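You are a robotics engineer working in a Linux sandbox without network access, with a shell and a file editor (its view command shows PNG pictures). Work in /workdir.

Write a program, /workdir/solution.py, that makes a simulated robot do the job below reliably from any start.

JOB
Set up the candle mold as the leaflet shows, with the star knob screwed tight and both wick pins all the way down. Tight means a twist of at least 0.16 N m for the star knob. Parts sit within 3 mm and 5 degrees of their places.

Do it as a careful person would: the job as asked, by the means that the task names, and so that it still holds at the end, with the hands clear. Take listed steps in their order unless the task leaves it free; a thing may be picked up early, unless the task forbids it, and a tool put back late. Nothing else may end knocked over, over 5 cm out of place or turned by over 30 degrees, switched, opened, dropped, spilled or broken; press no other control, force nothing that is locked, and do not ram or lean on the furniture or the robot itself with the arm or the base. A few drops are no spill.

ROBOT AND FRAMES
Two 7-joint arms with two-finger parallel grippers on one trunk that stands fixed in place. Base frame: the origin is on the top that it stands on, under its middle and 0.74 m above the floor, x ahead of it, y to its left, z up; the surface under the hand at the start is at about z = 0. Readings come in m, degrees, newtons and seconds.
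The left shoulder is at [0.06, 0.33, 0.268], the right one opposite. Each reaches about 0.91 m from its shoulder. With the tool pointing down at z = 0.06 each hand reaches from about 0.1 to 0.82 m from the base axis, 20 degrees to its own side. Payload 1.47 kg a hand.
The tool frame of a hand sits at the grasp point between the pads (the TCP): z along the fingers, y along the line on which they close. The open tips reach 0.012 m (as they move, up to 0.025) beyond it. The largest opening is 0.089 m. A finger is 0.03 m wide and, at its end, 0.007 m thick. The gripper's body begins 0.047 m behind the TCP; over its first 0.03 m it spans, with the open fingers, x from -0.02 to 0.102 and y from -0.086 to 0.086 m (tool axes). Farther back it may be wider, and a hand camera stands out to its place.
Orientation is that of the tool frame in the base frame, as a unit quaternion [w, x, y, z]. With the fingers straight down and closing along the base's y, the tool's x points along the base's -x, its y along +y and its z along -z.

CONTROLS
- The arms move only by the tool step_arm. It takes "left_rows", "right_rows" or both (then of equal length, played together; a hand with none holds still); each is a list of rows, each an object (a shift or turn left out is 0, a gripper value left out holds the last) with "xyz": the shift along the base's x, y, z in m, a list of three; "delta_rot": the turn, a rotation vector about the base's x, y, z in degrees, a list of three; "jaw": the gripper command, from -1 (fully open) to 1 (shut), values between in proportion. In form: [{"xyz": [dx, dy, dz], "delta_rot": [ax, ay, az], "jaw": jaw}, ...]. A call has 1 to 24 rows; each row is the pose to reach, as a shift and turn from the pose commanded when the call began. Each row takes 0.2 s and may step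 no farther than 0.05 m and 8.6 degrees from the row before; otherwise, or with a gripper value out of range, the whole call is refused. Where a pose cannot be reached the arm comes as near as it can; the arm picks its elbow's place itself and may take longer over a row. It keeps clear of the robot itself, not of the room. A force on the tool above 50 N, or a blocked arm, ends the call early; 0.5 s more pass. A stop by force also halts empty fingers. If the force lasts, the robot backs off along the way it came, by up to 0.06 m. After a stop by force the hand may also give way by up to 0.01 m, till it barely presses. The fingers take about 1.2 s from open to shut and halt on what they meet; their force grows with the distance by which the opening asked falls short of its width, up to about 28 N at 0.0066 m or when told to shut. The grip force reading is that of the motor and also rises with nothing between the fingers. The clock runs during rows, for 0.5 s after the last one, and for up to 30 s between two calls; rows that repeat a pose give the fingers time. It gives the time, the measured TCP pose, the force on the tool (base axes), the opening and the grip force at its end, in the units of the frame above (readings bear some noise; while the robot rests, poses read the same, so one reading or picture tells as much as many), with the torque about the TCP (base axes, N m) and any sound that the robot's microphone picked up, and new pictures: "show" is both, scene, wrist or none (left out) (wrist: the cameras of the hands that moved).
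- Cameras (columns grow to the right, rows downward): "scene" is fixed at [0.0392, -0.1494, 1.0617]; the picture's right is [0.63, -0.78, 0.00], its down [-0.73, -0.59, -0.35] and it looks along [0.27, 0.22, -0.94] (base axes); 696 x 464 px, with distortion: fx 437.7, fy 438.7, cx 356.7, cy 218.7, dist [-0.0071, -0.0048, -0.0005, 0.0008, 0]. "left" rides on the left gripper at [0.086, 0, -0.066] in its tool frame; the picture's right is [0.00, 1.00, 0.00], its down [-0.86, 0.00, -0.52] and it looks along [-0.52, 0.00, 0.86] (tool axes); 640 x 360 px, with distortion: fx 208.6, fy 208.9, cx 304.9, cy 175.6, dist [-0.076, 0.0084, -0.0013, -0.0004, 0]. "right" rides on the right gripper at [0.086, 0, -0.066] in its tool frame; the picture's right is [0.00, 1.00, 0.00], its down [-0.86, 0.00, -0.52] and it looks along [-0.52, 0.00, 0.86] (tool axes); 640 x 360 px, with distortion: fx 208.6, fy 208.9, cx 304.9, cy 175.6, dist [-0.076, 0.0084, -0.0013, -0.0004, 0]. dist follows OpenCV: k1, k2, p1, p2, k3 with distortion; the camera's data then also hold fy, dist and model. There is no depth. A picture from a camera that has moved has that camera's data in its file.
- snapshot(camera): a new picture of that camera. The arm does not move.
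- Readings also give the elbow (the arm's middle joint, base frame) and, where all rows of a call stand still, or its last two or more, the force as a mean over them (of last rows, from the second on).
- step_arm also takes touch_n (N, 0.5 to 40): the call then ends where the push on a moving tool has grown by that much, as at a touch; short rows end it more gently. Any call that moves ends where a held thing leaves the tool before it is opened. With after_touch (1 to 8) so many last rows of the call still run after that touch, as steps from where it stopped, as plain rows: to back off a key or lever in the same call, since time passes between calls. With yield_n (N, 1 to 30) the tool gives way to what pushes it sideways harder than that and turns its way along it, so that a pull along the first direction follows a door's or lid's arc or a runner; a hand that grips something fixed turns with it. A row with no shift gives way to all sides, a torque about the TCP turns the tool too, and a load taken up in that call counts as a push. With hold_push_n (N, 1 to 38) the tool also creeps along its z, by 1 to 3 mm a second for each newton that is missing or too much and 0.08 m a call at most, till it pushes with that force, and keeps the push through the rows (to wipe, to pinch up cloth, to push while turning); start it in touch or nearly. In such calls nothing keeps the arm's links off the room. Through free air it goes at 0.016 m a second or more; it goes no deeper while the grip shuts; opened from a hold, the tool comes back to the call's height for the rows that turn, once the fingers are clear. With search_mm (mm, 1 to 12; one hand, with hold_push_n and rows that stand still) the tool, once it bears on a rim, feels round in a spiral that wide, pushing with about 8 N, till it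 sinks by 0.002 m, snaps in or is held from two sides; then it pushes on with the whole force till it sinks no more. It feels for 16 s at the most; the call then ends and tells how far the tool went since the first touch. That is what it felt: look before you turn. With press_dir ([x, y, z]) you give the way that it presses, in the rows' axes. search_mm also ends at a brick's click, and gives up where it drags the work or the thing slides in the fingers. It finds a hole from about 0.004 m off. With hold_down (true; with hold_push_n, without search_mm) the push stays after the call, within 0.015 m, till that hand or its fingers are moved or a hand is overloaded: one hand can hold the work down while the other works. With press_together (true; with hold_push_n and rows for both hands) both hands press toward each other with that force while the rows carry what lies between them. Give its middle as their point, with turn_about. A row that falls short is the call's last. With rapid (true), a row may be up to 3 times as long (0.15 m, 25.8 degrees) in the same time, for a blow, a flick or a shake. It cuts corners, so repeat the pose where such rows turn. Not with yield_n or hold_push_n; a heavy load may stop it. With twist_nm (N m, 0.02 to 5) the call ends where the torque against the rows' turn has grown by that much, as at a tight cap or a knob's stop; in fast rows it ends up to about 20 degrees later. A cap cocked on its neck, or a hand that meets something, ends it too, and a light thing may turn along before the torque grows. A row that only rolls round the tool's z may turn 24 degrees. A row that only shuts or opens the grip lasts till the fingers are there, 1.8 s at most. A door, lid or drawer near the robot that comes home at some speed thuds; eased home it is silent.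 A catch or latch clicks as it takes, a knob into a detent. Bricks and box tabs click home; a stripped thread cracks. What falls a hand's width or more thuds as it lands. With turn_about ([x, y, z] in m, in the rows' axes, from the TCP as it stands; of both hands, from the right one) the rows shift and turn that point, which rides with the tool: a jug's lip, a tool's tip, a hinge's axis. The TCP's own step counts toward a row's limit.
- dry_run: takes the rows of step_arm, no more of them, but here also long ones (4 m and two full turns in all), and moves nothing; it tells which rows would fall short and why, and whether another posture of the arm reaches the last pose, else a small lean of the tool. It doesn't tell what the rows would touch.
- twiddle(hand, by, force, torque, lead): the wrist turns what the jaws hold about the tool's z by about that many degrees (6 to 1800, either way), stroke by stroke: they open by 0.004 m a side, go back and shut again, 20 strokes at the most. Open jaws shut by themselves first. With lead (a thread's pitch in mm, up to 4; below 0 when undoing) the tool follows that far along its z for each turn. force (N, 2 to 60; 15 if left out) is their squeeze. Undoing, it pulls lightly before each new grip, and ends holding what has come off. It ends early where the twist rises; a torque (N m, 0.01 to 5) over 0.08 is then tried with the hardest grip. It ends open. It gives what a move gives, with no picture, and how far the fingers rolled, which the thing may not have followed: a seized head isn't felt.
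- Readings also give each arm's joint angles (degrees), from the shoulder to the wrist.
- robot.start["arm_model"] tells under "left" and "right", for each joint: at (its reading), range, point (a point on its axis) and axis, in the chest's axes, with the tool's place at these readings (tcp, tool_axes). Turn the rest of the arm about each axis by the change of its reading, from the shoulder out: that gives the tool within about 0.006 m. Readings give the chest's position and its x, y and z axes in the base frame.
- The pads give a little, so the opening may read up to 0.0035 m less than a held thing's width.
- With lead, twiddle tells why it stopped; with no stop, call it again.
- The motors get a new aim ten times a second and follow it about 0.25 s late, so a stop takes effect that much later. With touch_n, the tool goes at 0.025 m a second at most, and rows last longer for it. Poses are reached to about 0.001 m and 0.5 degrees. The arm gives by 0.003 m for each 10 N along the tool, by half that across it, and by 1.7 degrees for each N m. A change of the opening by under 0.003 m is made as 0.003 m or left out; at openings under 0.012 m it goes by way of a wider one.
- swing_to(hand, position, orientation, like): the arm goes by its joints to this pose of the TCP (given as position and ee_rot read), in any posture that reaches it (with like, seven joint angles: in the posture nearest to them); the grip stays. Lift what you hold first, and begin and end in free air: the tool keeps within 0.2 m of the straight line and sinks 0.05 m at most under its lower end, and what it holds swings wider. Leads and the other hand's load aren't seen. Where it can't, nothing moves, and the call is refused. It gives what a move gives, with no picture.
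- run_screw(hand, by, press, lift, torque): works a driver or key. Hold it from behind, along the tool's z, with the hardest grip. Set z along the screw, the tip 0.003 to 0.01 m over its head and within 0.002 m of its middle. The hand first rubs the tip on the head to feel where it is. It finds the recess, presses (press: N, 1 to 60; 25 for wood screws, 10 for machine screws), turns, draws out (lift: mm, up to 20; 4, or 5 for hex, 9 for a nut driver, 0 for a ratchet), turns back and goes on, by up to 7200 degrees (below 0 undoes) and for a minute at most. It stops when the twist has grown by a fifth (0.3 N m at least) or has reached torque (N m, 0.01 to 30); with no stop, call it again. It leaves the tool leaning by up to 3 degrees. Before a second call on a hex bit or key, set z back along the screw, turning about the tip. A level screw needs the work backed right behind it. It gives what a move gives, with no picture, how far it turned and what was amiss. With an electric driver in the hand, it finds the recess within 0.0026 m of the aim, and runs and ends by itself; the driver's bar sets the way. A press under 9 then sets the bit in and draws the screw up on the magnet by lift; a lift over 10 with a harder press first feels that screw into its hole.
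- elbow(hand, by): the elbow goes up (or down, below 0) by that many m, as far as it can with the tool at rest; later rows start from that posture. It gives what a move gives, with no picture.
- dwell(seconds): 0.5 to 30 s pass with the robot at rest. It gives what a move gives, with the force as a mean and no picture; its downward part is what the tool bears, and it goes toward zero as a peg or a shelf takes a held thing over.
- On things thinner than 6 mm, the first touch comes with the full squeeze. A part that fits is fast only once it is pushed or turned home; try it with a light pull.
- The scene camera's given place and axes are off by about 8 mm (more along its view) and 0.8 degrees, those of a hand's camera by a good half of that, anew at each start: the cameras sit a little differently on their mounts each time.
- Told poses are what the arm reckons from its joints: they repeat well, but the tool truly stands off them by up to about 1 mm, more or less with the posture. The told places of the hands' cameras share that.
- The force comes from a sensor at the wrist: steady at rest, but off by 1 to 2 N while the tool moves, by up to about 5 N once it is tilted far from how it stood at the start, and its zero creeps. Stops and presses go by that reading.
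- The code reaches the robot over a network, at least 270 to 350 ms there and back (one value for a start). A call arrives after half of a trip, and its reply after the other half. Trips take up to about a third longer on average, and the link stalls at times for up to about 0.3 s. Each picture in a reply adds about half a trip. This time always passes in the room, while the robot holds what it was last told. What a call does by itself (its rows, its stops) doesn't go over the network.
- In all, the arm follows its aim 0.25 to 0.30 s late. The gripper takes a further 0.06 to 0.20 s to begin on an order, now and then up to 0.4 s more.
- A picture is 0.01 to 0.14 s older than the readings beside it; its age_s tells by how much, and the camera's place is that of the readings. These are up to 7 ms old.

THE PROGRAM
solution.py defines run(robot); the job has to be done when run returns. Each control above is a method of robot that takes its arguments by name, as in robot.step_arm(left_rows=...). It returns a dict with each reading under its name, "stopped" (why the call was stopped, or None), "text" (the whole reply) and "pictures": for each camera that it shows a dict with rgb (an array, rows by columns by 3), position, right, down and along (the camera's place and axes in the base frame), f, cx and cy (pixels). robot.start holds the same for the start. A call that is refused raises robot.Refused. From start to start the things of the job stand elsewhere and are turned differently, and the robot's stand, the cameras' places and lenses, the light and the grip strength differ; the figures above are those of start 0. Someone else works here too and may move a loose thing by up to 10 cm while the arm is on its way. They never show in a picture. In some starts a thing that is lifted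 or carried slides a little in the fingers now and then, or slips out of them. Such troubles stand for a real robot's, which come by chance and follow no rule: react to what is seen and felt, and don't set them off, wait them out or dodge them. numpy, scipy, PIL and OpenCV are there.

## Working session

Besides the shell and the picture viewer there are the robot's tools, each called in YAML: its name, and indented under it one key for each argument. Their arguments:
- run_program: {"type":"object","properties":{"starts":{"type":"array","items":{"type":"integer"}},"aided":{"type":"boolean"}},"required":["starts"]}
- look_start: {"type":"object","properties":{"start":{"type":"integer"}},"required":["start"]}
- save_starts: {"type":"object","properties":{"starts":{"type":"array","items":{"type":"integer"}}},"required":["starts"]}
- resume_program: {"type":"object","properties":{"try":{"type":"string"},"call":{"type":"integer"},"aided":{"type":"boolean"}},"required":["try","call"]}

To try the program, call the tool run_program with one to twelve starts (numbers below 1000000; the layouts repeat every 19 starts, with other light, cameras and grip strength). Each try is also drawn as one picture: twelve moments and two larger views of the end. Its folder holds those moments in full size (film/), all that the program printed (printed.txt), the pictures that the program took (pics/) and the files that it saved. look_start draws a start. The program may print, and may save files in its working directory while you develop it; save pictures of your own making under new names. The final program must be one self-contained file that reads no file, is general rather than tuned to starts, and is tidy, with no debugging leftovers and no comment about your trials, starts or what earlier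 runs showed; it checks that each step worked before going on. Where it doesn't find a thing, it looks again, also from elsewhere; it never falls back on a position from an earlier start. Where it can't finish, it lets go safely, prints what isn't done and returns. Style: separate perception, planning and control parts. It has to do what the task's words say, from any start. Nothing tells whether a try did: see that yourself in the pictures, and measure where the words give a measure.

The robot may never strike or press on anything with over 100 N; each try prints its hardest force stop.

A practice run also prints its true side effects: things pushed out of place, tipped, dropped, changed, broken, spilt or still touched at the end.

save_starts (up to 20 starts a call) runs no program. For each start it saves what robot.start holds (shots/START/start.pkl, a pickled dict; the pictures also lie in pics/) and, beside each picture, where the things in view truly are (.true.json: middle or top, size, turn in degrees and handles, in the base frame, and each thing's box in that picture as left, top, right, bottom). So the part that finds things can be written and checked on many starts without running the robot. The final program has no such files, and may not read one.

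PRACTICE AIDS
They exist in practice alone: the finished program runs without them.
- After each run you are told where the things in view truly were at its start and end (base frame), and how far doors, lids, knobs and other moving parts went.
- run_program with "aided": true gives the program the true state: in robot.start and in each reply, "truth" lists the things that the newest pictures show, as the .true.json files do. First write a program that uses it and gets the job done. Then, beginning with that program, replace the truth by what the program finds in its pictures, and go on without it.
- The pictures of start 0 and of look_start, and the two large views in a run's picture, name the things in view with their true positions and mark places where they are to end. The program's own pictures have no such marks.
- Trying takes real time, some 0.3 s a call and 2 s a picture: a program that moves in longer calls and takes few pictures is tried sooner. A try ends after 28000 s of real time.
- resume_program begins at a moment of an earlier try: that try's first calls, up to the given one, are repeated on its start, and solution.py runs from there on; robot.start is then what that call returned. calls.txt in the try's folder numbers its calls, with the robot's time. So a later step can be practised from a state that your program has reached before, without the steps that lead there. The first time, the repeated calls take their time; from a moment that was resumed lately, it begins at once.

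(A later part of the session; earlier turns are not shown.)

View /workdir/runs/040_start174/film.png

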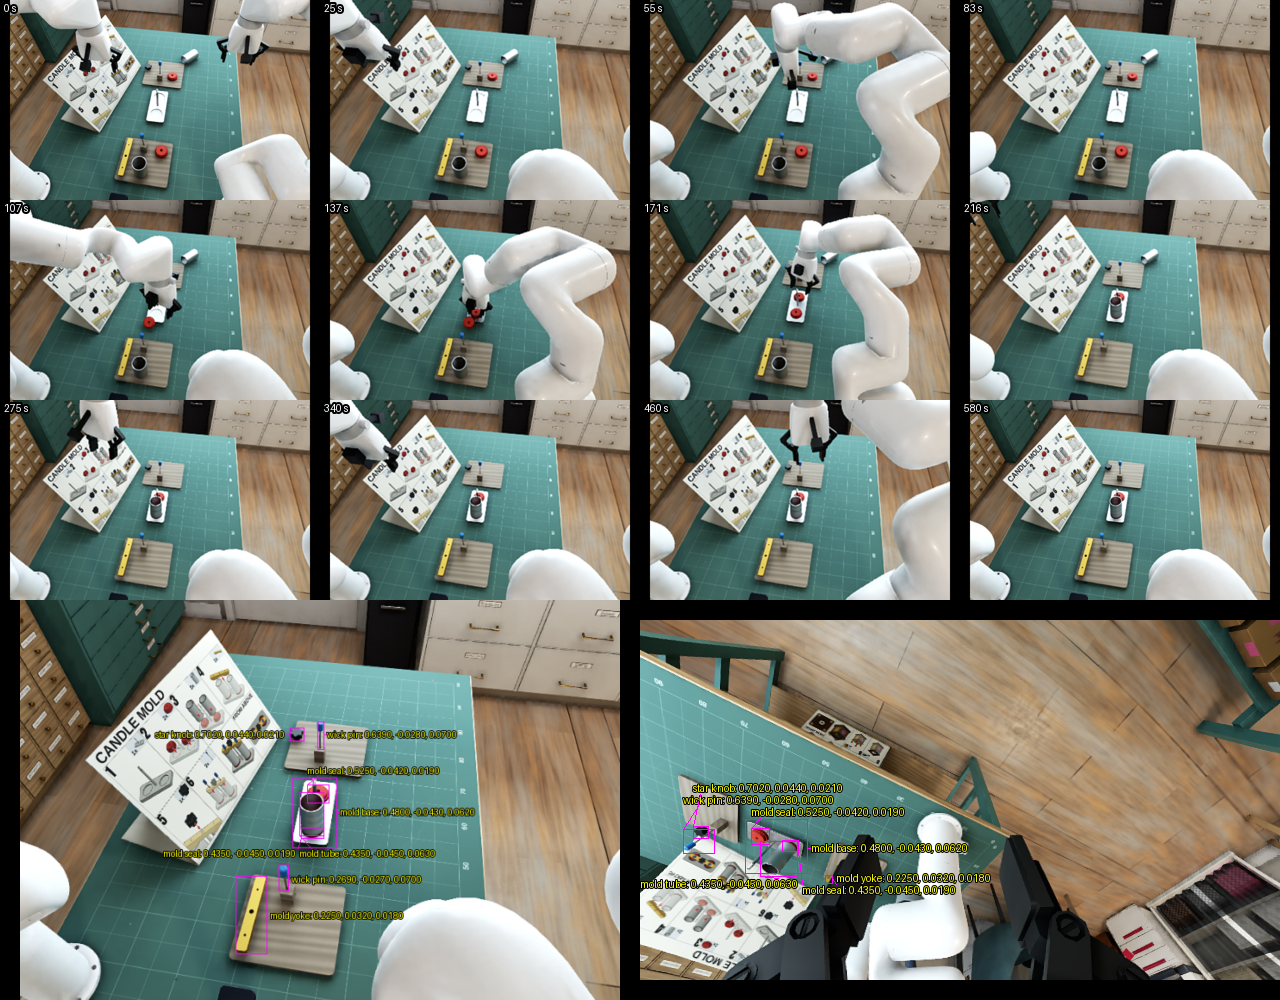

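```bash
cd /workdir/dev; wc -l src/*; cat src/50_job.py
```

```text
   173 src/00_head.py
   171 src/10_parts.py
    18 src/15_hand.py
   280 src/20_perception.py
   428 src/25_scene.py
   294 src/30_planning.py
   168 src/35_grasps.py
   178 src/38_planner.py
   190 src/40_control.py
   342 src/50_job.py
  2242 total


# ======================================================================================================
# The job
# ======================================================================================================

STEPS = [("seal", -1), ("seal", 1), ("tube", -1), ("tube", 1), ("yoke", 0), ("knob", 0), ("pin", -1), ("pin", 1)]
TRIES_A_STEP = 20
PECKS = 0.0012 * np.array([(0, 0), (1, 0), (-1, 0), (0, 1), (0, -1), (2, 0), (-2, 0),
                           (1.2, 1.2), (-1.2, 1.2), (1.2, -1.2), (-1.2, -1.2)])
PIN_SLIDE = 0.025


@dataclass
class Hold:
    """A part in a hand: how it was taken, where it sits in the tool frame, and how often fitting it has failed."""
    side: str
    transfer: Transfer
    place: np.ndarray
    failures: int = 0


class Job:
    def __init__(self, robot):
        self.hands = Hands(robot)
        self.arms = {side: Arm(side, robot.start) for side in SIDES}
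        self.scene = Scene([arm.column(0.065) for arm in self.arms.values()])
        self.planner = Planner(self.arms, self.scene, self.hands.joints)
        self.mounts = {side: Mount(carry(invert(self.hands.pose(side)), robot.start["pictures"][side]["position"]))
                       for side in SIDES}
        self.side = SIDES[0]
        self.hold = None
        self.way_back = []
        self.trying = None
        self.knob_tight = False

    # ---- Getting about and looking

    @property
    def mold(self):
        if not self.scene.of_kind("base"):
            raise Moved("the base is not where it was")
        return self.scene.of_kind("base")[0]

    def swing_to(self, side, goal):
        hands, barred = self.hands, []
        load = Thing(self.scene.held.kind, self.hold.place) if self.hold and self.hold.side == side else None
        while np.abs(hands.joints(side) - goal).max() > 2:
            space = self.planner.space(side, other_joints=hands.joints(OTHER[side]))
            path = len(barred) < 8 and Route(space, hands.joints(side), goal, hands.opening(side), load, barred).find()
            if not path:
                raise Barred(f"no free way was found for the {side} arm")
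            try:
                for joints in path:
                    hands.swing(self.arms[side], joints)
                return
            except Barred:
                barred.append((hands.joints(side), joints))

    def park(self, side):
        if not self.hands.is_at(side, self.arms[side].tool(self.planner.rest[side]), 0.02, 20):
            self.swing_to(side, self.planner.rest[side])

    def travel(self, side, joints):
        self.park(OTHER[side])
        self.side = side
        self.swing_to(side, joints)

    def view(self, side):
        if self.hold:
            self.scene.held.pose = self.hands.pose(self.hold.side) @ self.hold.place
        return View(self.hands.picture(side), self.mounts[side], self.hands.pose(side), self.hands.opening(side))

    def views_from(self, side, postures):
        """Takes a picture from each posture that the arm can get to."""
        for joints in postures:
            if joints is not None:
                try:
                    self.travel(side, joints)
                except Trouble as trouble:
                    print(f"A view is left out: {trouble}.")
                else:
                    yield self.view(side)

    def look_over_table(self):
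        """Finds the table, the leaflet, the base and some marks roughly, from high up; returns the views."""
        scene, views = self.scene, []
        self.planner.unseen = [box(0.8, 1.4, 0, 0.28, x=0.65)]
        for side in SIDES:
            self.hands.lift(side, max(LOOKOUT_HEIGHT - self.hands.height(side), 0))
        for lookouts in (LOOKOUTS, MORE_LOOKOUTS):
            scene.things = []
            for side in SIDES[::-1]:
                views += self.views_from(side, self.planner.high_views(side, lookouts))
            scene.map_table(views)
            scene.discover(views, views, ("leaflet", "base", "board", "seal", "yoke"))
            if not scene.missing("leaflet") and not scene.missing("base"):
                return views
        raise Stuck("the leaflet or the base was not found")

    def survey(self):
        """Learns how each camera sits by looking at the base from three sides, and then finds all things."""
        scene, planner = self.scene, self.planner
        overviews = self.look_over_table()
        planner.unseen = [box(0.9, 1.4, 0, 0.135, x=0.6)]
        views = list(overviews)
        for side in SIDES:
            close = list(self.views_from(side, planner.round_views(side, self.mold.middle)))
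            mount = self.mounts[side]
            mount.pose, mount.doubt = frame(), MOUNT_DOUBT
            far = [view for view in overviews if view.mount is mount]
            if len(close) < 2 or not scene.calibrate(mount, far + close):
                raise Moved("the views of the base do not agree")
            views += close
        scene.start_anew(overviews, views)
        planner.unseen = []

    def search(self, needed):
        """Looks for whatever is missing, from where the hand is and then from high up, till the needed kinds are found.

        The fewer the views, the more clearly a thing has to show in them.
        """
        here, high = [self.view(self.side)], []
        for lookouts, least in (((), CLEAR_SCORE), (LOOKOUTS, FAIR_SCORE), (MORE_LOOKOUTS, -np.inf)):
            for side in (self.side, OTHER[self.side]):
                high += self.views_from(side, self.planner.high_views(side, lookouts))
            self.scene.discover(high or here, here + high, [kind for kind in KIT if self.scene.missing(kind)], least)
            if not any(self.scene.missing(kind) for kind in needed):
                return

    def look_at(self, target, earlier=()):
        """Measures the target, its neighbours and what the hand holds; ends the try if any has moved."""
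        view = self.view(self.side)
        if self.hold:
            self.check_hold(view)
        if self.scene.update([*earlier, view], target.middle, target) > 0.007:
            raise Moved(f"things at the {target.kind} are not as they were")
        return view

    # ---- Taking and letting go

    def slipped(self):
        return self.hold is not None and not self.hands.holds(self.hold.side, self.hold.transfer.grasp.width)

    def check_hold(self, view):
        if self.slipped():
            raise Moved(f"the {self.scene.held.kind} slipped out")
        tool = self.hands.pose(self.hold.side)
        if not self.scene.measure_held(view, tool, self.hands.opening(self.hold.side)):
            print(f"The {self.scene.held.kind} does not show well in the hand.")
        self.hold.place = invert(tool) @ self.scene.held.pose

    def take(self, transfer):
        part, grasp, visit = transfer.part, transfer.grasp, transfer.take
        side, (above, near, at) = visit.side, visit.way_in
        planned = at @ invert(grasp.pose)
        self.hands.grip(side, grasp.wide)
        self.travel(side, visit.joints)
        first = self.look_at(part)
        self.way_back = [above]
        self.hands.go(side, [near])
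        self.look_at(part, [first])
        change = nearest_twin(part.kind, part.pose, planned) @ invert(planned)
        self.way_back = [change @ near, above]
        self.hands.go(side, [change @ near, change @ at], step=0.008, touch_n=5)
        tool = self.hands.pose(side)
        self.hands.grip(side, 0)
        if not self.hands.holds(side, grasp.width):
            self.hands.grip(side, grasp.wide)
            raise Trouble(f"the fingers did not close on the {part.kind} as planned")
        self.hold, self.scene.held = Hold(side, transfer, invert(tool) @ change @ planned), part
        self.way_back = [moved(corner, (change @ at - at)[:3, 3]) for corner in visit.way_out]
        self.back_away()
        self.check_hold(self.view(side))

    def back_away(self):
        """Draws the hand back into free air, also after a part has slipped out on that way."""
        corners, self.way_back = self.way_back, []
        if corners and self.hands.move(self.side, corners) and self.slipped():
            self.hands.move(self.side, corners[-1:])

    def let_go(self, visit):
        """Opens the fingers and draws them back; returns the part."""
        side, part = self.side, self.scene.held
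        part.pose = self.hands.pose(side) @ self.hold.place
        self.hands.grip(side, self.hold.transfer.grasp.wide)
        self.hold = self.scene.held = None
        self.way_back = [visit.way_out[-1]]
        self.hands.move(side, [self.hands.aim(side) @ shift(z=-BACK_OFF)], step=0.02)
        return part

    def plan_put(self, goal):
        hold = self.hold
        grasp = replace(hold.transfer.grasp, pose=invert(hold.place))
        return self.planner.put(hold.side, self.scene.held, grasp, goal, self.hands.joints(hold.side))

    def set_down(self):
        """Puts the held part on bare mat: where that was planned, or else nearby, upright or as it is held."""
        side, part, planned = self.hold.side, self.scene.held, self.hold.transfer.goal
        nearby = [itertools.islice(self.planner.stopovers(part, part.middle, attitude), 10)
                  for attitude in (frame(), part.pose)]
        goals = itertools.chain([] if planned.on_mold else [planned], *nearby)
        visit = next(filter(None, map(self.plan_put, goals)), None)
        if visit is None:
            raise Trouble(f"no place was found to set the {part.kind} down")
        pose = visit.way_in[-1] @ self.hold.place
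        self.travel(side, visit.joints)
        view = self.view(side)
        self.check_hold(view)
        if self.scene.update([view], pose[:3, 3]) > 0.007:
            raise Moved("things near the bare mat are not as they were")
        self.way_back = [visit.way_in[0]]
        self.hands.go(side, [moved(pose, 0.005 * UP) @ invert(self.hold.place)])
        self.hands.sink(side, 0.006 if visit.gap else 0.012, 0.001)
        self.let_go(visit)
        part.pose = nearest_twin(part.kind, moved(part.pose, -part.points()[:, 2].min() * UP), frame())
        if part.tilt < 5 or part.kind == "yoke":
            self.scene.update([self.view(side)], part.middle, part)
        else:  # It comes to rest in its own way, and is looked for afresh.
            self.scene.lose(part)
        self.back_away()

    # ---- Fitting

    def sight(self, step, like):
        """Measures the seat and the held part; returns the tool pose, turned like another, that seats the part."""
        (kind, end), view = step, self.look_at(self.mold)
        seat, tool = self.mold.pose @ seat_of(kind, end), self.hands.pose(self.side)
        if kind == "pin":
            seat = self.scene.pin_seat(self.mold, end, view)
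            self.hold.place = invert(tool) @ swivel_to_tip(view, self.scene.held.pose, tool[:3, 1])
        return nearest_twin(kind, seat, like, any_turn=kind == "knob") @ invert(self.hold.place)

    def insert(self, step, visit):
        """Lowers the held part into its seat; where it lands on a rim, it tries again a little to the side.

        A pin that binds on the last stretch is left to slide the rest of the way.
        """
        side, kind, hands = self.side, step[0], self.hands
        entry, like = ENTRY_DEPTH[kind], visit.way_in[-1] @ self.hold.place
        hover, play = (entry + 0.025, PIN_SLIDE - visit.gap) if kind == "pin" else (entry + 0.01, 0.003)
        tool = self.sight(step, like)
        for peck in PECKS:
            self.way_back = [moved(tool, hover * UP), visit.way_in[0]]
            hands.go(side, self.way_back[:1], step=0.015)
            tool = self.sight(step, like)
            ahead = unit(tool[:3, 0] * (1, 1, 0))
            tool = moved(tool, peck[0] * ahead + peck[1] * np.cross(UP, ahead))
            hands.go(side, [moved(tool, (entry + 0.003) * UP)], step=0.008)
            if kind == "knob":
                hands.lower(side, tool[2, 3] + entry)
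                if hands.start_thread(self.arms[side]):
                    self.knob_tight = hands.screw_down(self.arms[side])
                    return
            elif hands.lower(side, tool[2, 3] + visit.gap) < play:
                return
        raise Trouble(f"the {kind} does not go in")

    def deliver(self, step):
        """Puts the held part into its seat and checks that it sits there; sets it down if it is held unsuitably."""
        kind, end = step
        suits = self.scene.held.kind == kind and self.hold.failures < (3 if kind == "pin" else 1)
        visit = suits and self.plan_put(Goal(self.mold.pose @ seat_of(kind, end), True))
        if not visit:
            self.set_down()
            return
        self.travel(self.hold.side, visit.joints)
        self.insert(step, visit)
        part = self.let_go(visit)
        if not self.scene.seat(part, end, self.view(self.side)):
            self.knob_tight &= kind != "knob"
            raise Trouble(f"the {kind} does not sit in its place")
        self.back_away()

    # ---- The order of things

    def steps_left(self):
        fitted = [part for mold in self.scene.of_kind("base") for part in mold.fitted] or self.scene.last_fitted
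        done = {(part.kind, round(part.pose[0, 3] / CAVITY_X)) for part in fitted}
        return [step for step in STEPS if step not in done]

    def work_on(self, step):
        if not self.scene.calibrated:
            self.survey()
        if any(self.scene.missing(kind) for kind in KIT):
            self.search(("base", step[0]))
        if not self.hold:
            parts = self.scene.of_kind(step[0])
            if not parts:
                raise Stuck(f"no {step[0]} was found")
            transfer = self.planner.fetch(parts, Goal(self.mold.pose @ seat_of(*step), True))
            self.trying = (step[0], transfer.take.side, transfer.grasp.pitch)
            self.take(transfer)
        self.deliver(step)

    def recover(self, trouble, kind):
        """Backs away, and makes sure that the next try rests on a new look or takes another way."""
        self.back_away()
        if self.slipped():
            self.hands.grip(self.hold.side, self.hold.transfer.grasp.wide)
            self.scene.lose(self.scene.held)
            self.hold = self.scene.held = None
        elif isinstance(trouble, Stuck):
            for part in self.scene.of_kind(kind):
                self.scene.give_up(part)
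        elif not isinstance(trouble, Moved):
            self.planner.setbacks[self.trying] = 2 * self.planner.setbacks[self.trying] + 3
            if self.hold:
                self.hold.failures += 1

    def assemble(self):
        tries = Counter()
        while self.steps_left() and tries[self.steps_left()[0]] < TRIES_A_STEP:
            step, self.trying = self.steps_left()[0], None
            tries[step] += 1
            try:
                self.work_on(step)
            except Trouble as trouble:
                print(f"At the {step[0]}: {trouble}.")
                tries[step] += 4 * isinstance(trouble, Stuck)
                self.recover(trouble, step[0])

    def finish(self):
        """Sets down what is still held, takes the hands away and tells how the job stands."""
        for _ in range(3):
            try:
                if self.hold:
                    self.set_down()
                self.park(self.side)
                break
            except Trouble as trouble:
                print(f"While clearing away: {trouble}.")
                self.recover(trouble, None)
        left = [f"a {kind} is not fitted" for kind, _ in self.steps_left()]
        left += ["the knob is not tight"] * (not self.knob_tight)
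        print("Not done: " + ", ".join(left) + "." if left else "The mold is set up.")


def run(robot):
    job = Job(robot)
    job.assemble()
    job.finish()
```

```bash
cd /workdir/dev; cat src/00_head.py src/10_parts.py src/25_scene.py
```

```text
"""Sets up the two-cavity candle mold: seals, tubes, yoke, star knob, wick pins.

The file has five parts: geometry and the parts' shapes, perception, planning, control, and the job.
Poses are 4 x 4 matrices in the base frame; lengths are in m and angles in degrees.
"""
import heapq
import itertools
from collections import Counter
from dataclasses import dataclass, field, replace
from functools import cache, partial

import cv2
import numpy as np
from scipy.linalg import block_diag
from scipy.ndimage import median_filter, minimum_filter
from scipy.spatial.distance import cdist
from scipy.spatial.transform import Rotation

SIDES = ("left", "right")
OTHER = {"left": "right", "right": "left"}
OUTWARD = {"left": 1, "right": -1}
UP = np.array([0.0, 0.0, 1.0])


class Trouble(Exception):
    """A step did not work as planned; the job looks again and tries anew."""


class Barred(Trouble):
    """The arm has no way to a posture, or the robot refused it."""


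class Stuck(Trouble):
    """No plan was found for the scene as it is known."""


class Moved(Trouble):
    """A thing is not where the plan had it."""


# ======================================================================================================
# Geometry
# ======================================================================================================

def frame(rotation=None, origin=(0.0, 0.0, 0.0)):
    pose = np.eye(4)
    if rotation is not None:
        pose[:3, :3] = rotation
    pose[:3, 3] = origin
    return pose


def shift(x=0.0, y=0.0, z=0.0):
    return frame(None, (x, y, z))


def spin(axis, degrees):
    """Turn about axis "x", "y" or "z"; an array of angles gives an array of poses."""
    angle = np.radians(np.asarray(degrees, float))
    i, j = {"x": (1, 2), "y": (2, 0), "z": (0, 1)}[axis]
    pose = np.zeros(angle.shape + (4, 4)) + np.eye(4)
    pose[..., i, i] = pose[..., j, j] = np.cos(angle)
    pose[..., j, i] = np.sin(angle)
    pose[..., i, j] = -pose[..., j, i]
    return pose


def invert(pose):
    return frame(pose[:3, :3].T, -pose[:3, :3].T @ pose[:3, 3])


def carry(pose, points):
    """Points given in a frame (or in each of many frames), in that frame's parent."""
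    return np.asarray(points) @ np.swapaxes(pose[..., :3, :3], -1, -2) + (
        pose[:3, 3] if pose.ndim == 2 else pose[..., None, :3, 3])


def unit(vectors):
    return vectors / (np.linalg.norm(vectors, axis=-1, keepdims=True) + 1e-12)


def moved(pose, by):
    return frame(pose[:3, :3], pose[:3, 3] + by)


def nudged(pose, by, pivot):
    """The pose shifted by by[:3] and turned about the pivot by the rotation vector by[3:] (radians)."""
    return frame(Rotation.from_rotvec(by[3:]).as_matrix(), pivot + by[:3]) @ moved(pose, -pivot)


def difference(start, end):
    """The shift and the rotation vector, both in the parent's axes, that lead from start to end."""
    turn = Rotation.from_matrix(end[:3, :3] @ start[:3, :3].T).as_rotvec(degrees=True)
    return end[:3, 3] - start[:3, 3], turn


def between(start, end, step, turn_step):
    """Poses on the straight way from start to end, without start."""
    way, turn = difference(start, end)
    count = int(np.ceil(max(np.linalg.norm(way) / step, np.linalg.norm(turn) / turn_step, 1e-6)))
    return [frame(Rotation.from_rotvec(turn * t, degrees=True).as_matrix() @ start[:3, :3], start[:3, 3] + way * t)
            for t in np.arange(1, count + 1) / count]


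def angle_between(a, b):
    return float(np.degrees(np.arctan2(np.linalg.norm(np.cross(a, b)), np.dot(a, b))))


def bearing(vector):
    return float(np.degrees(np.arctan2(vector[1], vector[0])))


def heading(pose):
    return bearing(pose[:3, 0])


def ramp(values, low, high):
    return np.clip((values - low) / (high - low), 0, 1)


def ring(radius, count, z=0.0):
    angle = np.arange(count) * 2 * np.pi / count
    return np.stack([radius * np.cos(angle), radius * np.sin(angle), np.full(count, z)], 1)


def lattice(xs, ys, zs):
    return np.array(list(itertools.product(xs, ys, zs)), float)


@dataclass
class Solid:
    """A box, or a drum about its own z, for collision checks."""
    pose: np.ndarray
    half: np.ndarray
    round: bool = False

    def at(self, pose):
        return Solid(pose @ self.pose, self.half, self.round)

    def distance(self, points):
        local = (points - self.pose[:3, 3]) @ self.pose[:3, :3]
        if self.round:
            out = np.stack([np.hypot(local[..., 0], local[..., 1]), np.abs(local[..., 2])], -1) - self.half[1:]
        else:
            out = np.abs(local) - self.half
        return np.linalg.norm(np.maximum(out, 0), axis=-1) + np.minimum(out.max(-1), 0)

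    def blocks(self, eye, points):
        """Which points are hidden from the eye by this solid."""
        start = self.pose[:3, :3].T @ (eye - self.pose[:3, 3])[:, None]
        ray = self.pose[:3, :3].T @ (points - eye).T + 1e-12
        through, half = -start / ray, np.abs(self.half[:, None] / ray)
        enter, leave = (through - half).max(0), (through + half).min(0)
        if self.round:
            square = ray[0] ** 2 + ray[1] ** 2
            through = -(start[0] * ray[0] + start[1] * ray[1]) / square
            half = np.sqrt(np.maximum(through ** 2 - (start[0] ** 2 + start[1] ** 2 - self.half[0] ** 2) / square, 0))
            enter, leave = np.maximum(enter, through - half), np.minimum(leave, through + half)
        return np.maximum(enter, 0) < np.minimum(leave, 1 - 0.001 / np.linalg.norm(ray, axis=0))

    def surface(self):
        """Points spread over the solid's outline."""
        xs, ys, zs = (np.linspace(-h, h, int(2 * h / 0.015) + 2) for h in self.half)
        local = np.vstack([ring(self.half[0], 8, z) for z in zs]) if self.round else lattice(xs, ys, zs)
        return carry(self.pose, local)


def box(length, width, bottom, top, x=0.0, y=0.0):
    return Solid(shift(x, y, (bottom + top) / 2), np.array([length, width, top - bottom]) / 2)


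def drum(radius, bottom, top):
    return Solid(shift(z=(bottom + top) / 2), np.array([radius, radius, (top - bottom) / 2]), True)


# ======================================================================================================
# The kit. Each part has its origin under its middle and its z upward as it sits in the finished mold.
# ======================================================================================================

PLATE = (0.170, 0.076, 0.012)
CAVITY_X, RECESS_RADIUS, RECESS_FLOOR = 0.045, 0.026, 0.010
POST_RADIUS, POST_TOP = 0.004, 0.124
FLANGE_RADIUS, FLANGE_TOP, PLUG_RADIUS, SEAL_TOP = 0.025, 0.010, 0.0215, 0.018
TUBE_RADIUS, BORE_RADIUS, TUBE_LENGTH = 0.0244, 0.0219, 0.0848
YOKE, BOSS_HEIGHT = (0.146, 0.020, 0.018), 0.006
HUB_RADIUS, HUB_TOP, STAR_RADIUS, STAR_FLATS, KNOB_TOP = 0.008, 0.011, 0.018, 0.032, 0.023
SHAFT_RADIUS, HEAD_RADIUS, HEAD_BOTTOM, PIN_TOP = 0.002, 0.007, 0.096, 0.118
THREAD_PITCH_MM, SNUG_TWIST, TIGHT_TWIST = 1.25, 0.12, 0.28
BOARD = (0.170, 0.190, 0.009)
HOLDER_RADIUS, HOLDER_TOP, PIN_IN_HOLDER = 0.016, 0.049, 0.011
LEAFLET_WIDTH, LEAFLET_LENGTH, LEAFLET_LEAN, LEAFLET_DEPTH = 0.420, 0.297, 27.0, 0.193

TUBE_SEAT = RECESS_FLOOR + FLANGE_TOP
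YOKE_TOP = TUBE_SEAT + TUBE_LENGTH + YOKE[2] - BOSS_HEIGHT
SEAT_HEIGHT = {"seal": RECESS_FLOOR, "tube": TUBE_SEAT, "yoke": YOKE_TOP - YOKE[2], "knob": YOKE_TOP,
               "pin": YOKE_TOP - HEAD_BOTTOM}
ENTRY_DEPTH = {"seal": PLATE[2] - RECESS_FLOOR, "tube": SEAL_TOP - FLANGE_TOP, "knob": POST_TOP - YOKE_TOP,
               "yoke": POST_TOP - YOKE_TOP + YOKE[2] - BOSS_HEIGHT, "pin": HEAD_BOTTOM}

SOLIDS = {
    "base": [box(PLATE[0], PLATE[1], 0, PLATE[2]), drum(POST_RADIUS, 0, POST_TOP)],
    "seal": [drum(FLANGE_RADIUS, 0, FLANGE_TOP), drum(PLUG_RADIUS, FLANGE_TOP, SEAL_TOP)],
    "tube": [drum(TUBE_RADIUS, 0, TUBE_LENGTH)],
    "yoke": [box(YOKE[0], YOKE[1], 0, YOKE[2])],
    "knob": [drum(HUB_RADIUS, 0, HUB_TOP), drum(STAR_RADIUS, HUB_TOP, KNOB_TOP)],
    "pin": [drum(SHAFT_RADIUS, 0, HEAD_BOTTOM), drum(HEAD_RADIUS, HEAD_BOTTOM, PIN_TOP)],
    "board": [box(BOARD[0], BOARD[1], 0, BOARD[2])],
    "holder": [drum(HOLDER_RADIUS, 0, HOLDER_TOP)],
    "leaflet": [box(LEAFLET_WIDTH, 0.02, 0, LEAFLET_LENGTH + 0.006, y=0.008).at(spin("x", -LEAFLET_LEAN)),
                box(LEAFLET_WIDTH, LEAFLET_DEPTH, 0, 0.01, y=0.097), box(LEAFLET_WIDTH, 0.10, 0, 0.16, y=0.135),
                box(0.26, 0.025, 0, 0.26).at(shift(y=0.172) @ spin("x", 8))],
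}


def lathe(*profile, x=0.0, y=0.0):
    """Points on a round body with these (radius, height) corners."""
    return np.vstack([ring(radius, 36, z) for radius, z in profile]) + (x, y, 0)


def slab(length, width, corner, *heights, x=0.0):
    """Points round a rectangle with rounded corners, at each height."""
    arcs = carry(spin("z", 7.5), ring(corner, 24))
    outline = arcs + np.sign(arcs) * (length / 2 - corner, width / 2 - corner, 0)
    return np.vstack([outline + (x, 0, z) for z in heights])


def boss(x):
    """Points on one of the yoke's bosses: a chamfered disc with flat sides."""
    points = lathe((0.0198, 0), (0.0215, 0.002), (0.0215, BOSS_HEIGHT), x=x)
    half_width = np.where(points[:, 2] > 0, 0.0095, 0.008)
    points[:, 1] = np.clip(points[:, 1], -half_width, half_width)
    return points


def lobe(turn):
    """Points round one lobe of the star knob."""
    angle = np.arange(-18, 19, 4.0)
    radius = 0.0151 + 0.0026 * np.cos(np.radians(6 * angle))
    outline = np.vstack([radius[:, None] * spin("z", turn + angle)[:, :3, 0], np.zeros(3)])
    return np.vstack([outline + 0.0116 * UP, outline + 0.0224 * UP])


# Convex lumps, with their paints, whose joint outline is what a camera sees of a part.
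LUMPS = {
    "base": [("metal", lathe((POST_RADIUS, PLATE[2]), (POST_RADIUS, POST_TOP - 0.002), (0.0028, POST_TOP)))],
    "seal": [("red", lathe((0.024, 0), (FLANGE_RADIUS, 0.001), (FLANGE_RADIUS, FLANGE_TOP))),
             ("red", lathe((PLUG_RADIUS, FLANGE_TOP), (PLUG_RADIUS, 0.014), (0.0198, SEAL_TOP)))],
    "tube": [("metal", lathe((TUBE_RADIUS, 0), (TUBE_RADIUS, TUBE_LENGTH)))],
    "yoke": [("yellow", slab(YOKE[0], YOKE[1], 0.005, BOSS_HEIGHT, YOKE[2]))]
    + [("yellow", boss(x)) for x in (-CAVITY_X, CAVITY_X)],
    "knob": [("slate", lathe((HUB_RADIUS, 0), (HUB_RADIUS, HUB_TOP))),
             ("slate", lathe((0.0136, 0.0116), (0.0136, 0.0224)))] + [("slate", lobe(60 * k)) for k in range(6)],
    "pin": [("metal", lathe((0.001, 0), (SHAFT_RADIUS, 0.002), (SHAFT_RADIUS, HEAD_BOTTOM))),
            ("blue", lathe((0.006, HEAD_BOTTOM), (HEAD_RADIUS, 0.097), (HEAD_RADIUS, 0.116), (0.0053, PIN_TOP)))],
    "board": [("not mat", slab(BOARD[0], BOARD[1], 0.010, 0, BOARD[2]))],
    "holder": [("not mat", lathe((HOLDER_RADIUS, 0), (HOLDER_RADIUS, HOLDER_TOP)))],
    "leaflet": [("pale or not mat", carry(pose, slab(LEAFLET_WIDTH, length, 0.001, 0))) for pose, length in (
        (spin("x", 90 - LEAFLET_LEAN) @ shift(y=LEAFLET_LENGTH / 2), LEAFLET_LENGTH),
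        (shift(y=LEAFLET_DEPTH / 2 + 0.01), LEAFLET_DEPTH - 0.02))],
}

# Rims of flat faces that are brighter than what lies beyond: (points, face up 1 or down -1, outer 1 or hole -1).
RIMS = {
    "base": [(slab(PLATE[0], PLATE[1], 0.010, PLATE[2]), 1, 1)]
    + [(lathe((RECESS_RADIUS, PLATE[2]), x=x), 1, -1) for x in (-CAVITY_X, CAVITY_X)],
    "seal": [(lathe((0.005, SEAL_TOP)), 1, -1)],
    "tube": [(lathe((radius, z)), face, side) for radius, side in ((TUBE_RADIUS, 1), (BORE_RADIUS, -1))
             for z, face in ((0, -1), (TUBE_LENGTH, 1))],
    "yoke": [(lathe((radius, z), x=x), face, -1)
             for x, radius, bottom in ((-CAVITY_X, 0.0023, 0), (0, 0.0043, BOSS_HEIGHT), (CAVITY_X, 0.0023, 0))
             for z, face in ((bottom, -1), (YOKE[2], 1))],
}

# Lines along faces that no step or hole crosses: (points, the face's normal).
PLAIN = {"yoke": [(lattice(np.arange(-0.069, 0.0695, 0.001), (y,), (z,)), normal) for side in (-1, 1)
                  for y, z, normal in ((0.0065 * side, YOKE[2], UP), (YOKE[1] / 2 * side, 0.012, (0, side, 0)))]}


def seat_of(kind, end):
    """A part's pose on the base, at its end -1 or 1, or (0) on the post."""
    return shift(end * CAVITY_X, 0, SEAT_HEIGHT[kind])


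def spread(shifts, turns):
    """The covariance of a pose from its deviations along (m) and about (degrees) three axes."""
    return np.diag(np.r_[np.broadcast_to(shifts, 3), np.radians(np.broadcast_to(turns, 3))] ** 2)


def spread_about(joint, shifts, turns, middle):
    """The same for deviations along and about a joint's axes, for a body whose middle lies elsewhere."""
    axes = joint[:3, :3]
    lever = np.block([[axes, np.cross(axes.T, middle - joint[:3, 3]).T], [np.zeros((3, 3)), axes]])
    return lever @ spread(shifts, turns) @ lever.T


def twins_of(kind, step=12, any_turn=False):
    """Motions that leave a part looking the same; round parts, or on request all, turn in these steps."""
    periods = {} if any_turn else {"base": 180, "board": 90, "leaflet": 360, "yoke": 180, "knob": 60}
    turns = spin("z", np.arange(0, 360, periods.get(kind, step)))
    if kind == "tube":
        return np.concatenate([turns, shift(z=TUBE_LENGTH) @ spin("x", 180) @ turns])
    return turns


def nearest_twin(kind, pose, like, any_turn=False):
    """Of the poses in which a part looks the same, the one that is turned most like another."""
    twins = pose @ twins_of(kind, 0.5, any_turn)
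    return twins[(twins[:, :3, :3] * like[:3, :3]).sum((1, 2)).argmax()]


@dataclass(eq=False)
class Thing:
    """A thing with its pose, the doubt about that pose, and the parts fitted to it (posed in its own frame)."""
    kind: str
    pose: np.ndarray
    doubt: np.ndarray = field(default_factory=lambda: spread(0.01, 10))
    fitted: list = field(default_factory=list)

    def members(self):
        return [(self.kind, self.pose)] + [(part.kind, self.pose @ part.pose) for part in self.fitted]

    def solids(self):
        return [solid.at(pose) for kind, pose in self.members() for solid in SOLIDS[kind]]

    def points(self):
        return carry(self.pose, np.vstack([points for _, points in LUMPS[self.kind]]))

    def gap_to(self, pose):
        """How far the thing's points lie from where they would be in that pose, at the most."""
        own = np.vstack([points for _, points in LUMPS[self.kind]])
        return np.linalg.norm(carry(nearest_twin(self.kind, pose, self.pose), own) - self.points(), axis=1).max()

    @property
    def middle(self):
        points = self.points()
        return (points.min(0) + points.max(0)) / 2

    @property
    def size(self):
        return np.ptp(self.points(), axis=0).max()

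    @property
    def tilt(self):
        return angle_between(self.pose[:3, 2], UP)


@dataclass
class Patch:
    """A level area at some height, maybe with a hole, that shows a paint.

    A strict patch may be out of view, but counts heavily where it shows another paint.
    """
    height: float
    paint: str
    area: Solid
    hole: Solid = None
    strict: bool = False

< truncated lines 359-527 >
...), (1.0, 0.9, 0.9, 0.8))
        if guess.kind == "yoke":
            rise = np.abs(guess.pose[2, :3])
            odds *= (0.8 if rise.max() < np.cos(np.radians(0.25)) else 1.0) * (0.5 if rise[0] > 0.9 else 1.0)
        return odds * (0.6 if sunk < -0.004 or lifted > 0.004 else 1.0)

    def resting(self, kind, pose):
        """Guesses at a thing, with the doubt of a first sighting: the pose at each height at which it could rest."""
        guess = Thing(kind, pose, spread((0.012, 0.012, 0.0003), (0.1, 0.1, 7)))
        heights, askew = set(self.floor_under(pose[:3, 3] + ring(0.012, 8))), []
        if kind in FLAT_LYING:
            heights = {0.0}
        elif kind == "pin" and guess.tilt < 1:
            heights, guess.doubt = {PIN_IN_HOLDER}, spread((0.012, 0.012, 0.0003), 0.3)
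        elif kind == "pin":
            head = carry(pose, PIN_HEAD)
            guess.doubt = spread_about(shift(*head), (0.012, 0.012, 0.0003), (2, 2, 7), guess.middle)
            heights = set(pose[2, 3] - head[2] + HEAD_RADIUS + self.floor_under(head + ring(0.012, 8)))
        elif kind == "yoke":
            heights = {height + pose[2, 3] - guess.points()[:, 2].min() for height in heights}
            askew = [Thing(kind, moved(pose, (max(heights) - pose[2, 3]) * UP), spread((0.012, 0.012, 0.002), 7))]
        elif guess.tilt >= 1:
            points, guess.doubt = guess.points(), spread((0.012, 0.012, 0.002), 7)
            heights = {round(pose[2, 3] + (floor - points[:, 2]).max(), 3)
                       for floor in (min(heights), self.floor_under(points))}
        return [Thing(kind, moved(pose, (height - pose[2, 3]) * UP), guess.doubt) for height in heights] + askew

    def best_leaflet(self, guesses, views):
        """Fits each guess to all views at once; its merit tells how much of the hidden mat it accounts for."""
        hidden, explained = 1.0, np.zeros(len(guesses))
        for guess in guesses:
            fit([guess], views, [], (14, 8, 5, 3, 2))
        for view in views:
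            spots = self.spots[view.sees(self.spots, self.robot)]
            if len(spots):
                votes = 1 - 3 * paint_match("mat", view.colours(view.pixels(spots)[None])[0])
                hidden += np.maximum(votes, 0).sum()
                explained += [votes @ (sheet.blocks(view.camera[:3, 3], spots) | foot.blocks(view.camera[:3, 3], spots))
                              for sheet, foot, *_ in (guess.solids() for guess in guesses)]
        return 2 * explained.max() / hidden, guesses[explained.argmax()]

    def best_guess(self, guesses, views, without):
        """Fits each guess to the nearest views that show it; returns the best one's merit and that guess."""
        if guesses[0].kind == "leaflet":
            return self.best_leaflet(guesses, views)
        points, solids = guesses[0].points()[::7] + 0.002 * UP, self.solids(without)
        worth = [view.sees(points, solids).mean() ** 2 / np.linalg.norm(view.camera[:3, 3] - points.mean(0))
                 for view in views]
        views = [views[i] for i in np.argsort(worth)[::-1][:3 if self.calibrated else 1] if worth[i] > 0]
        others, flaws = [thing for thing in self.things if thing is not without], {}
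        for used, reaches, keep in ((views[:1], (8, 4), 5), (views, (4, 3, 2), 1)):
            merits = []
            for guess in guesses:
                doubt = guess.doubt
                (share, shown), = fit([guess], used, others, reaches)
                if guess not in flaws:
                    flaws[guess] = sum(ramp(stripes(view, guess, solids), 0.08, 0.18) + wooden(view, guess, solids)
                                       for view in used)
                merits.append(self.odds_of(guess) * share * ramp(shown, 0, 20) * (1 - flaws[guess] / 2))
                guess.doubt = guess.doubt if keep == 1 else doubt
            guesses = [guesses[i] for i in np.argsort(merits)[::-1][:keep]]
        return max(merits), guesses[0]

    def has_room(self, guess, old):
        """Whether a guess is apart from the known things of its kind and, as a part, from the robot and the leaflet."""
        gaps = [np.linalg.norm(guess.middle - Thing(kind, pose).middle)
                for thing in self.things if thing is not old for kind, pose in thing.members() if kind == guess.kind]
        bulky = self.robot + [solid for leaflet in self.of_kind("leaflet") for solid in leaflet.solids()]
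        depth = 0 if guess.kind in FLAT_LYING else -min(solid.distance(guess.points()).min() for solid in bulky)
        return min(gaps, default=1) > (0.16 if guess.kind == "board" else 0.03) and depth < 0.008

    def candidates(self, kind, count, overviews, views, old=None, least=-np.inf):
        """The likeliest new things of a kind, best first, with their merits; near an old one, if that is given.

        A guess scores less for each time that such a thing was given up at its place.
        """
        middle, span = (old.middle, 0.11 + old.size / 2) if old else (TABLE_MIDDLE, TABLE_SPAN)
        fitted = old.fitted if old else self.last_fitted if kind == "base" else []
        found, (tries, overhang) = [], (8, 0.04) if kind == "leaflet" and not old or fitted else (count + 2, 0.0)
        for sign in SIGNS["base with parts" if fitted else kind]:
            on_table = ((place, match) for place, match in sightings(overviews, sign, self.solids(old), middle, span)
                        if self.on_table(place[:3, 3], overhang))
            first = 0
            for place, match in itertools.islice(on_table, tries):
                first = max(first, match)
                if match < 0.35 * first:
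                    break
                poses = [place @ attitude for attitude in sign.attitudes]
                guesses = [guess for pose in poses
                           for guess in self.resting(kind, moved(pose, -pose[:3, :3] @ sign.anchor * (1, 1, 0)))]
                for guess in guesses:
                    guess.fitted = list(fitted)
                merit, guess = self.best_guess(guesses, views, old)
                letdowns = sum(thing.kind == kind and np.linalg.norm(thing.middle - guess.middle) < 0.03
                               for thing in self.letdowns)
                if merit > 0.15 and merit + match > FAINT_SCORE:
                    found.append((merit + match - LETDOWN * letdowns, merit, guess))
        for score, merit, guess in sorted(found, key=lambda entry: -entry[0]):
            if score > least and self.has_room(guess, old):
                yield merit, guess

    def discover(self, overviews, views, kinds=tuple(KIT), least=-np.inf):
        """Looks all over the table for the things that are missing, and adds those that it finds."""
        for kind in kinds:
            count = self.missing(kind)
            for _, thing in itertools.islice(self.candidates(kind, count, overviews, views, least=least), count):
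                self.things.append(thing)
                if kind == "pin" and thing.tilt < 10:
                    self.things.append(Thing("holder", shift(*thing.pose[:2, 3])))

    def start_anew(self, overviews, views):
        """With the cameras calibrated, measures the leaflet again and finds all other things afresh."""
        _, leaflet = self.best_leaflet(self.resting("leaflet", self.of_kind("leaflet")[0].pose), views)
        self.things, self.calibrated = [leaflet], True
        self.discover(overviews, views)

    def calibrate(self, mount, views):
        """Corrects a camera's mount from views of the same things; returns whether all views agree on the base."""
        marks = [thing for thing in self.things if thing.kind not in ("leaflet", "holder") and thing.tilt < 1]
        for mark in marks:
            mark.doubt = spread((0.01, 0.01, 0.0003), (0.1, 0.1, 5))
        fit(marks, views, self.things, (14, 9, 6, 4, 3, 2, 2), [mount])
        base = self.of_kind("base")[0]
        checks = [self.follow(base, view, base) for view in views if self.shows(base, view)]
        return all(share > 0.35 and base.gap_to(guess.pose) < 0.009 for share, guess in checks)

    def shows(self, thing, view):
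        """Whether enough of a thing is in view to tell if it is there."""
        points = np.vstack([solid.surface() for solid in thing.solids()]) * (1, 1, 0.95) + 0.002 * UP
        return view.sees(points, self.solids(thing)).mean() > 0.5

    def follow(self, thing, view, old):
        """Fits a new guess at the old thing to one view; returns its confirmed share and that guess."""
        guess = Thing(thing.kind, thing.pose, thing.doubt + DRIFT, thing.fitted)
        if thing.kind in FLAT_LYING:
            guess.pose, guess.doubt = shift(*thing.pose[:2, 3]) @ spin("z", heading(thing.pose)), 9 * DRIFT
        (share, _), = fit([guess], [view], [other for other in self.things if other is not old], (5, 3, 2))
        return share, guess

    def refind(self, thing, views):
        """A thing near its known pose or, if that matches better, what the newest view shows round there."""
        known = Thing(thing.kind, thing.pose, thing.doubt + 9 * DRIFT, thing.fitted)
        merit, known = self.best_guess([known], views, thing)
        options = [(merit / self.odds_of(known) ** 0.7, known)]
        options += itertools.islice(self.candidates(thing.kind, 1, views[-1:], views, thing), 1)
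        return max(options, key=lambda option: option[0])[1]

    def update(self, views, focus, target=None):
        """Checks the things near the focus, and most closely the target, in the newest view.

        A target that is gone is taken off the list; a neighbour stays where it was unless it clearly shows
        elsewhere. Returns how far any of them has moved.
        """
        view, farthest = views[-1], 0.0
        for thing in sorted(self.things, key=lambda thing: thing is not target):
            if thing is not target and (thing is self.held or thing.kind == "holder" or not self.shows(thing, view)
                                        or np.linalg.norm((thing.middle - focus)[:2]) > 0.22):
                continue
            closely = thing is target and thing.kind != "base"
            share, guess = self.follow(self.refind(thing, views) if closely else thing, view, thing)
            if share < 0.35:
                anew = self.follow(self.refind(thing, [view]), view, thing)
                share, guess = anew if anew[0] > share + 0.1 else (share, guess)
            gap = thing.gap_to(guess.pose) / (3 if thing.kind in ("leaflet", "board") else 1)
            if share > (0.25 if thing is target or gap < 0.004 else 0.45):
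                farthest = max(farthest, gap)
                thing.pose, thing.doubt = guess.pose, guess.doubt
            elif thing is target:
                self.give_up(thing)
                return np.inf
        return farthest

    def lose(self, thing):
        self.things.remove(thing)
        if thing.kind == "base":
            self.last_fitted = thing.fitted

    def give_up(self, thing):
        """Takes a thing off the list that may not be where, or what, it seemed to be."""
        self.letdowns.append(thing)
        self.lose(thing)

    def measure_held(self, view, tool, opening):
        """Fits the held part; it is taken to have slid or swivelled between the pads only where that fits better.

        A pose gains nothing by hiding edges that would otherwise show.
        """
        part, others = self.held, [thing for thing in self.things if thing is not self.held]
        pads, place, fits, usual = tool @ shift(z=0.015), invert(tool) @ part.pose, [], None
        narrowing = min(opening / (2 * FLANGE_RADIUS), 1.0) if part.kind == "seal" else 1.0
        squash = invert(place) @ np.diag([1.0, narrowing, 1.0, 1.0]) @ place
        for slide, swivel, reaches, odds in ((0.0002, 0.2, (4, 2), 1.0), (0.003, 0.4, (8, 4, 2), 0.9),
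                                             (0.003, 4.0, (8, 4, 2), 0.8), (0.012, 12.0, (18, 10, 5, 3, 2), 0.7)):
            doubt = spread_about(pads, (slide / 12, 0.001, 0), (0.4, swivel, 0.4), part.middle)
            guess = Thing(part.kind, part.pose @ squash, doubt + spread((0.0001, 0.0001, slide), 0))
            (share, shown), = fit([guess], [view], others, reaches)
            usual = usual or max(shown, 1)
            fits.append((odds * share * min(shown / usual, 1), guess.pose @ np.linalg.inv(squash)))
        merit, pose = max(fits, key=lambda entry: entry[0])
        if merit > 0.2:
            part.pose = pose
        return merit > 0.2

    def measure_on(self, mold, part, view, doubt, heights=(0.0,)):
        """Fits a part on the mold by itself, from some heights over its seat; returns the best share and pose."""
        rest = Thing("base", mold.pose, fitted=[other for other in mold.fitted if other is not part])
        others, fits = [thing for thing in self.things if thing is not mold] + [rest], []
        for height in heights:
            guess = Thing(part.kind, moved(mold.pose @ part.pose, height * UP), doubt)
            (share, shown), = fit([guess], [view], others, (6, 3, 2))
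            fits.append((share * ramp(shown, 0, 20), guess.pose))
        return max(fits, key=lambda entry: entry[0])

    def pin_seat(self, mold, end, view):
        """A pin's seat at one end of the mold, under the hole of the yoke as that really lies."""
        seat = mold.pose @ seat_of("pin", end)
        yoke = next(part for part in mold.fitted if part.kind == "yoke")
        share, pose = self.measure_on(mold, yoke, view, spread((0.001, 0.001, 0.0003), 0.6))
        if share > 0.5:
            holes = carry(pose, [(-CAVITY_X, 0, YOKE[2]), (CAVITY_X, 0, YOKE[2])])
            seat[:2, 3] = holes[np.linalg.norm(holes - seat[:3, 3], axis=1).argmin(), :2]
        return seat

    def seat(self, part, end, view):
        """Counts a part as fitted if the view shows it in its seat; otherwise it is a loose part again.

        The knob is on its thread by then and stays there; it fails the check only if it clearly shows too high.
        """
        mold = self.of_kind("base")[0]
        seat = nearest_twin(part.kind, seat_of(part.kind, end), invert(mold.pose) @ part.pose, part.kind == "knob")
        fitted = Thing(part.kind, seat)
        self.things.remove(part)
        mold.fitted.append(fitted)
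        self.update([view], mold.middle, mold)
        if part.kind in HEIGHTS_OVER_SEAT:
            doubt, least = spread((0.0005, 0.0005, 0.003), (0.3, 0.3, 1.8)), 0.6
        else:
            doubt, least = spread((0.003, 0.003, 0.001), 1.8), 0.3
        share, pose = self.measure_on(mold, fitted, view, doubt, HEIGHTS_OVER_SEAT.get(part.kind, (0.0,)))
        shown, seated = share > least, fitted.gap_to(invert(mold.pose) @ pose) < SEAT_PLAY[part.kind]
        if part.kind == "knob" or shown and seated:
            return seated or not shown
        mold.fitted.remove(fitted)
        if shown:
            self.things.append(Thing(part.kind, pose, 9 * DRIFT))
        return False
```

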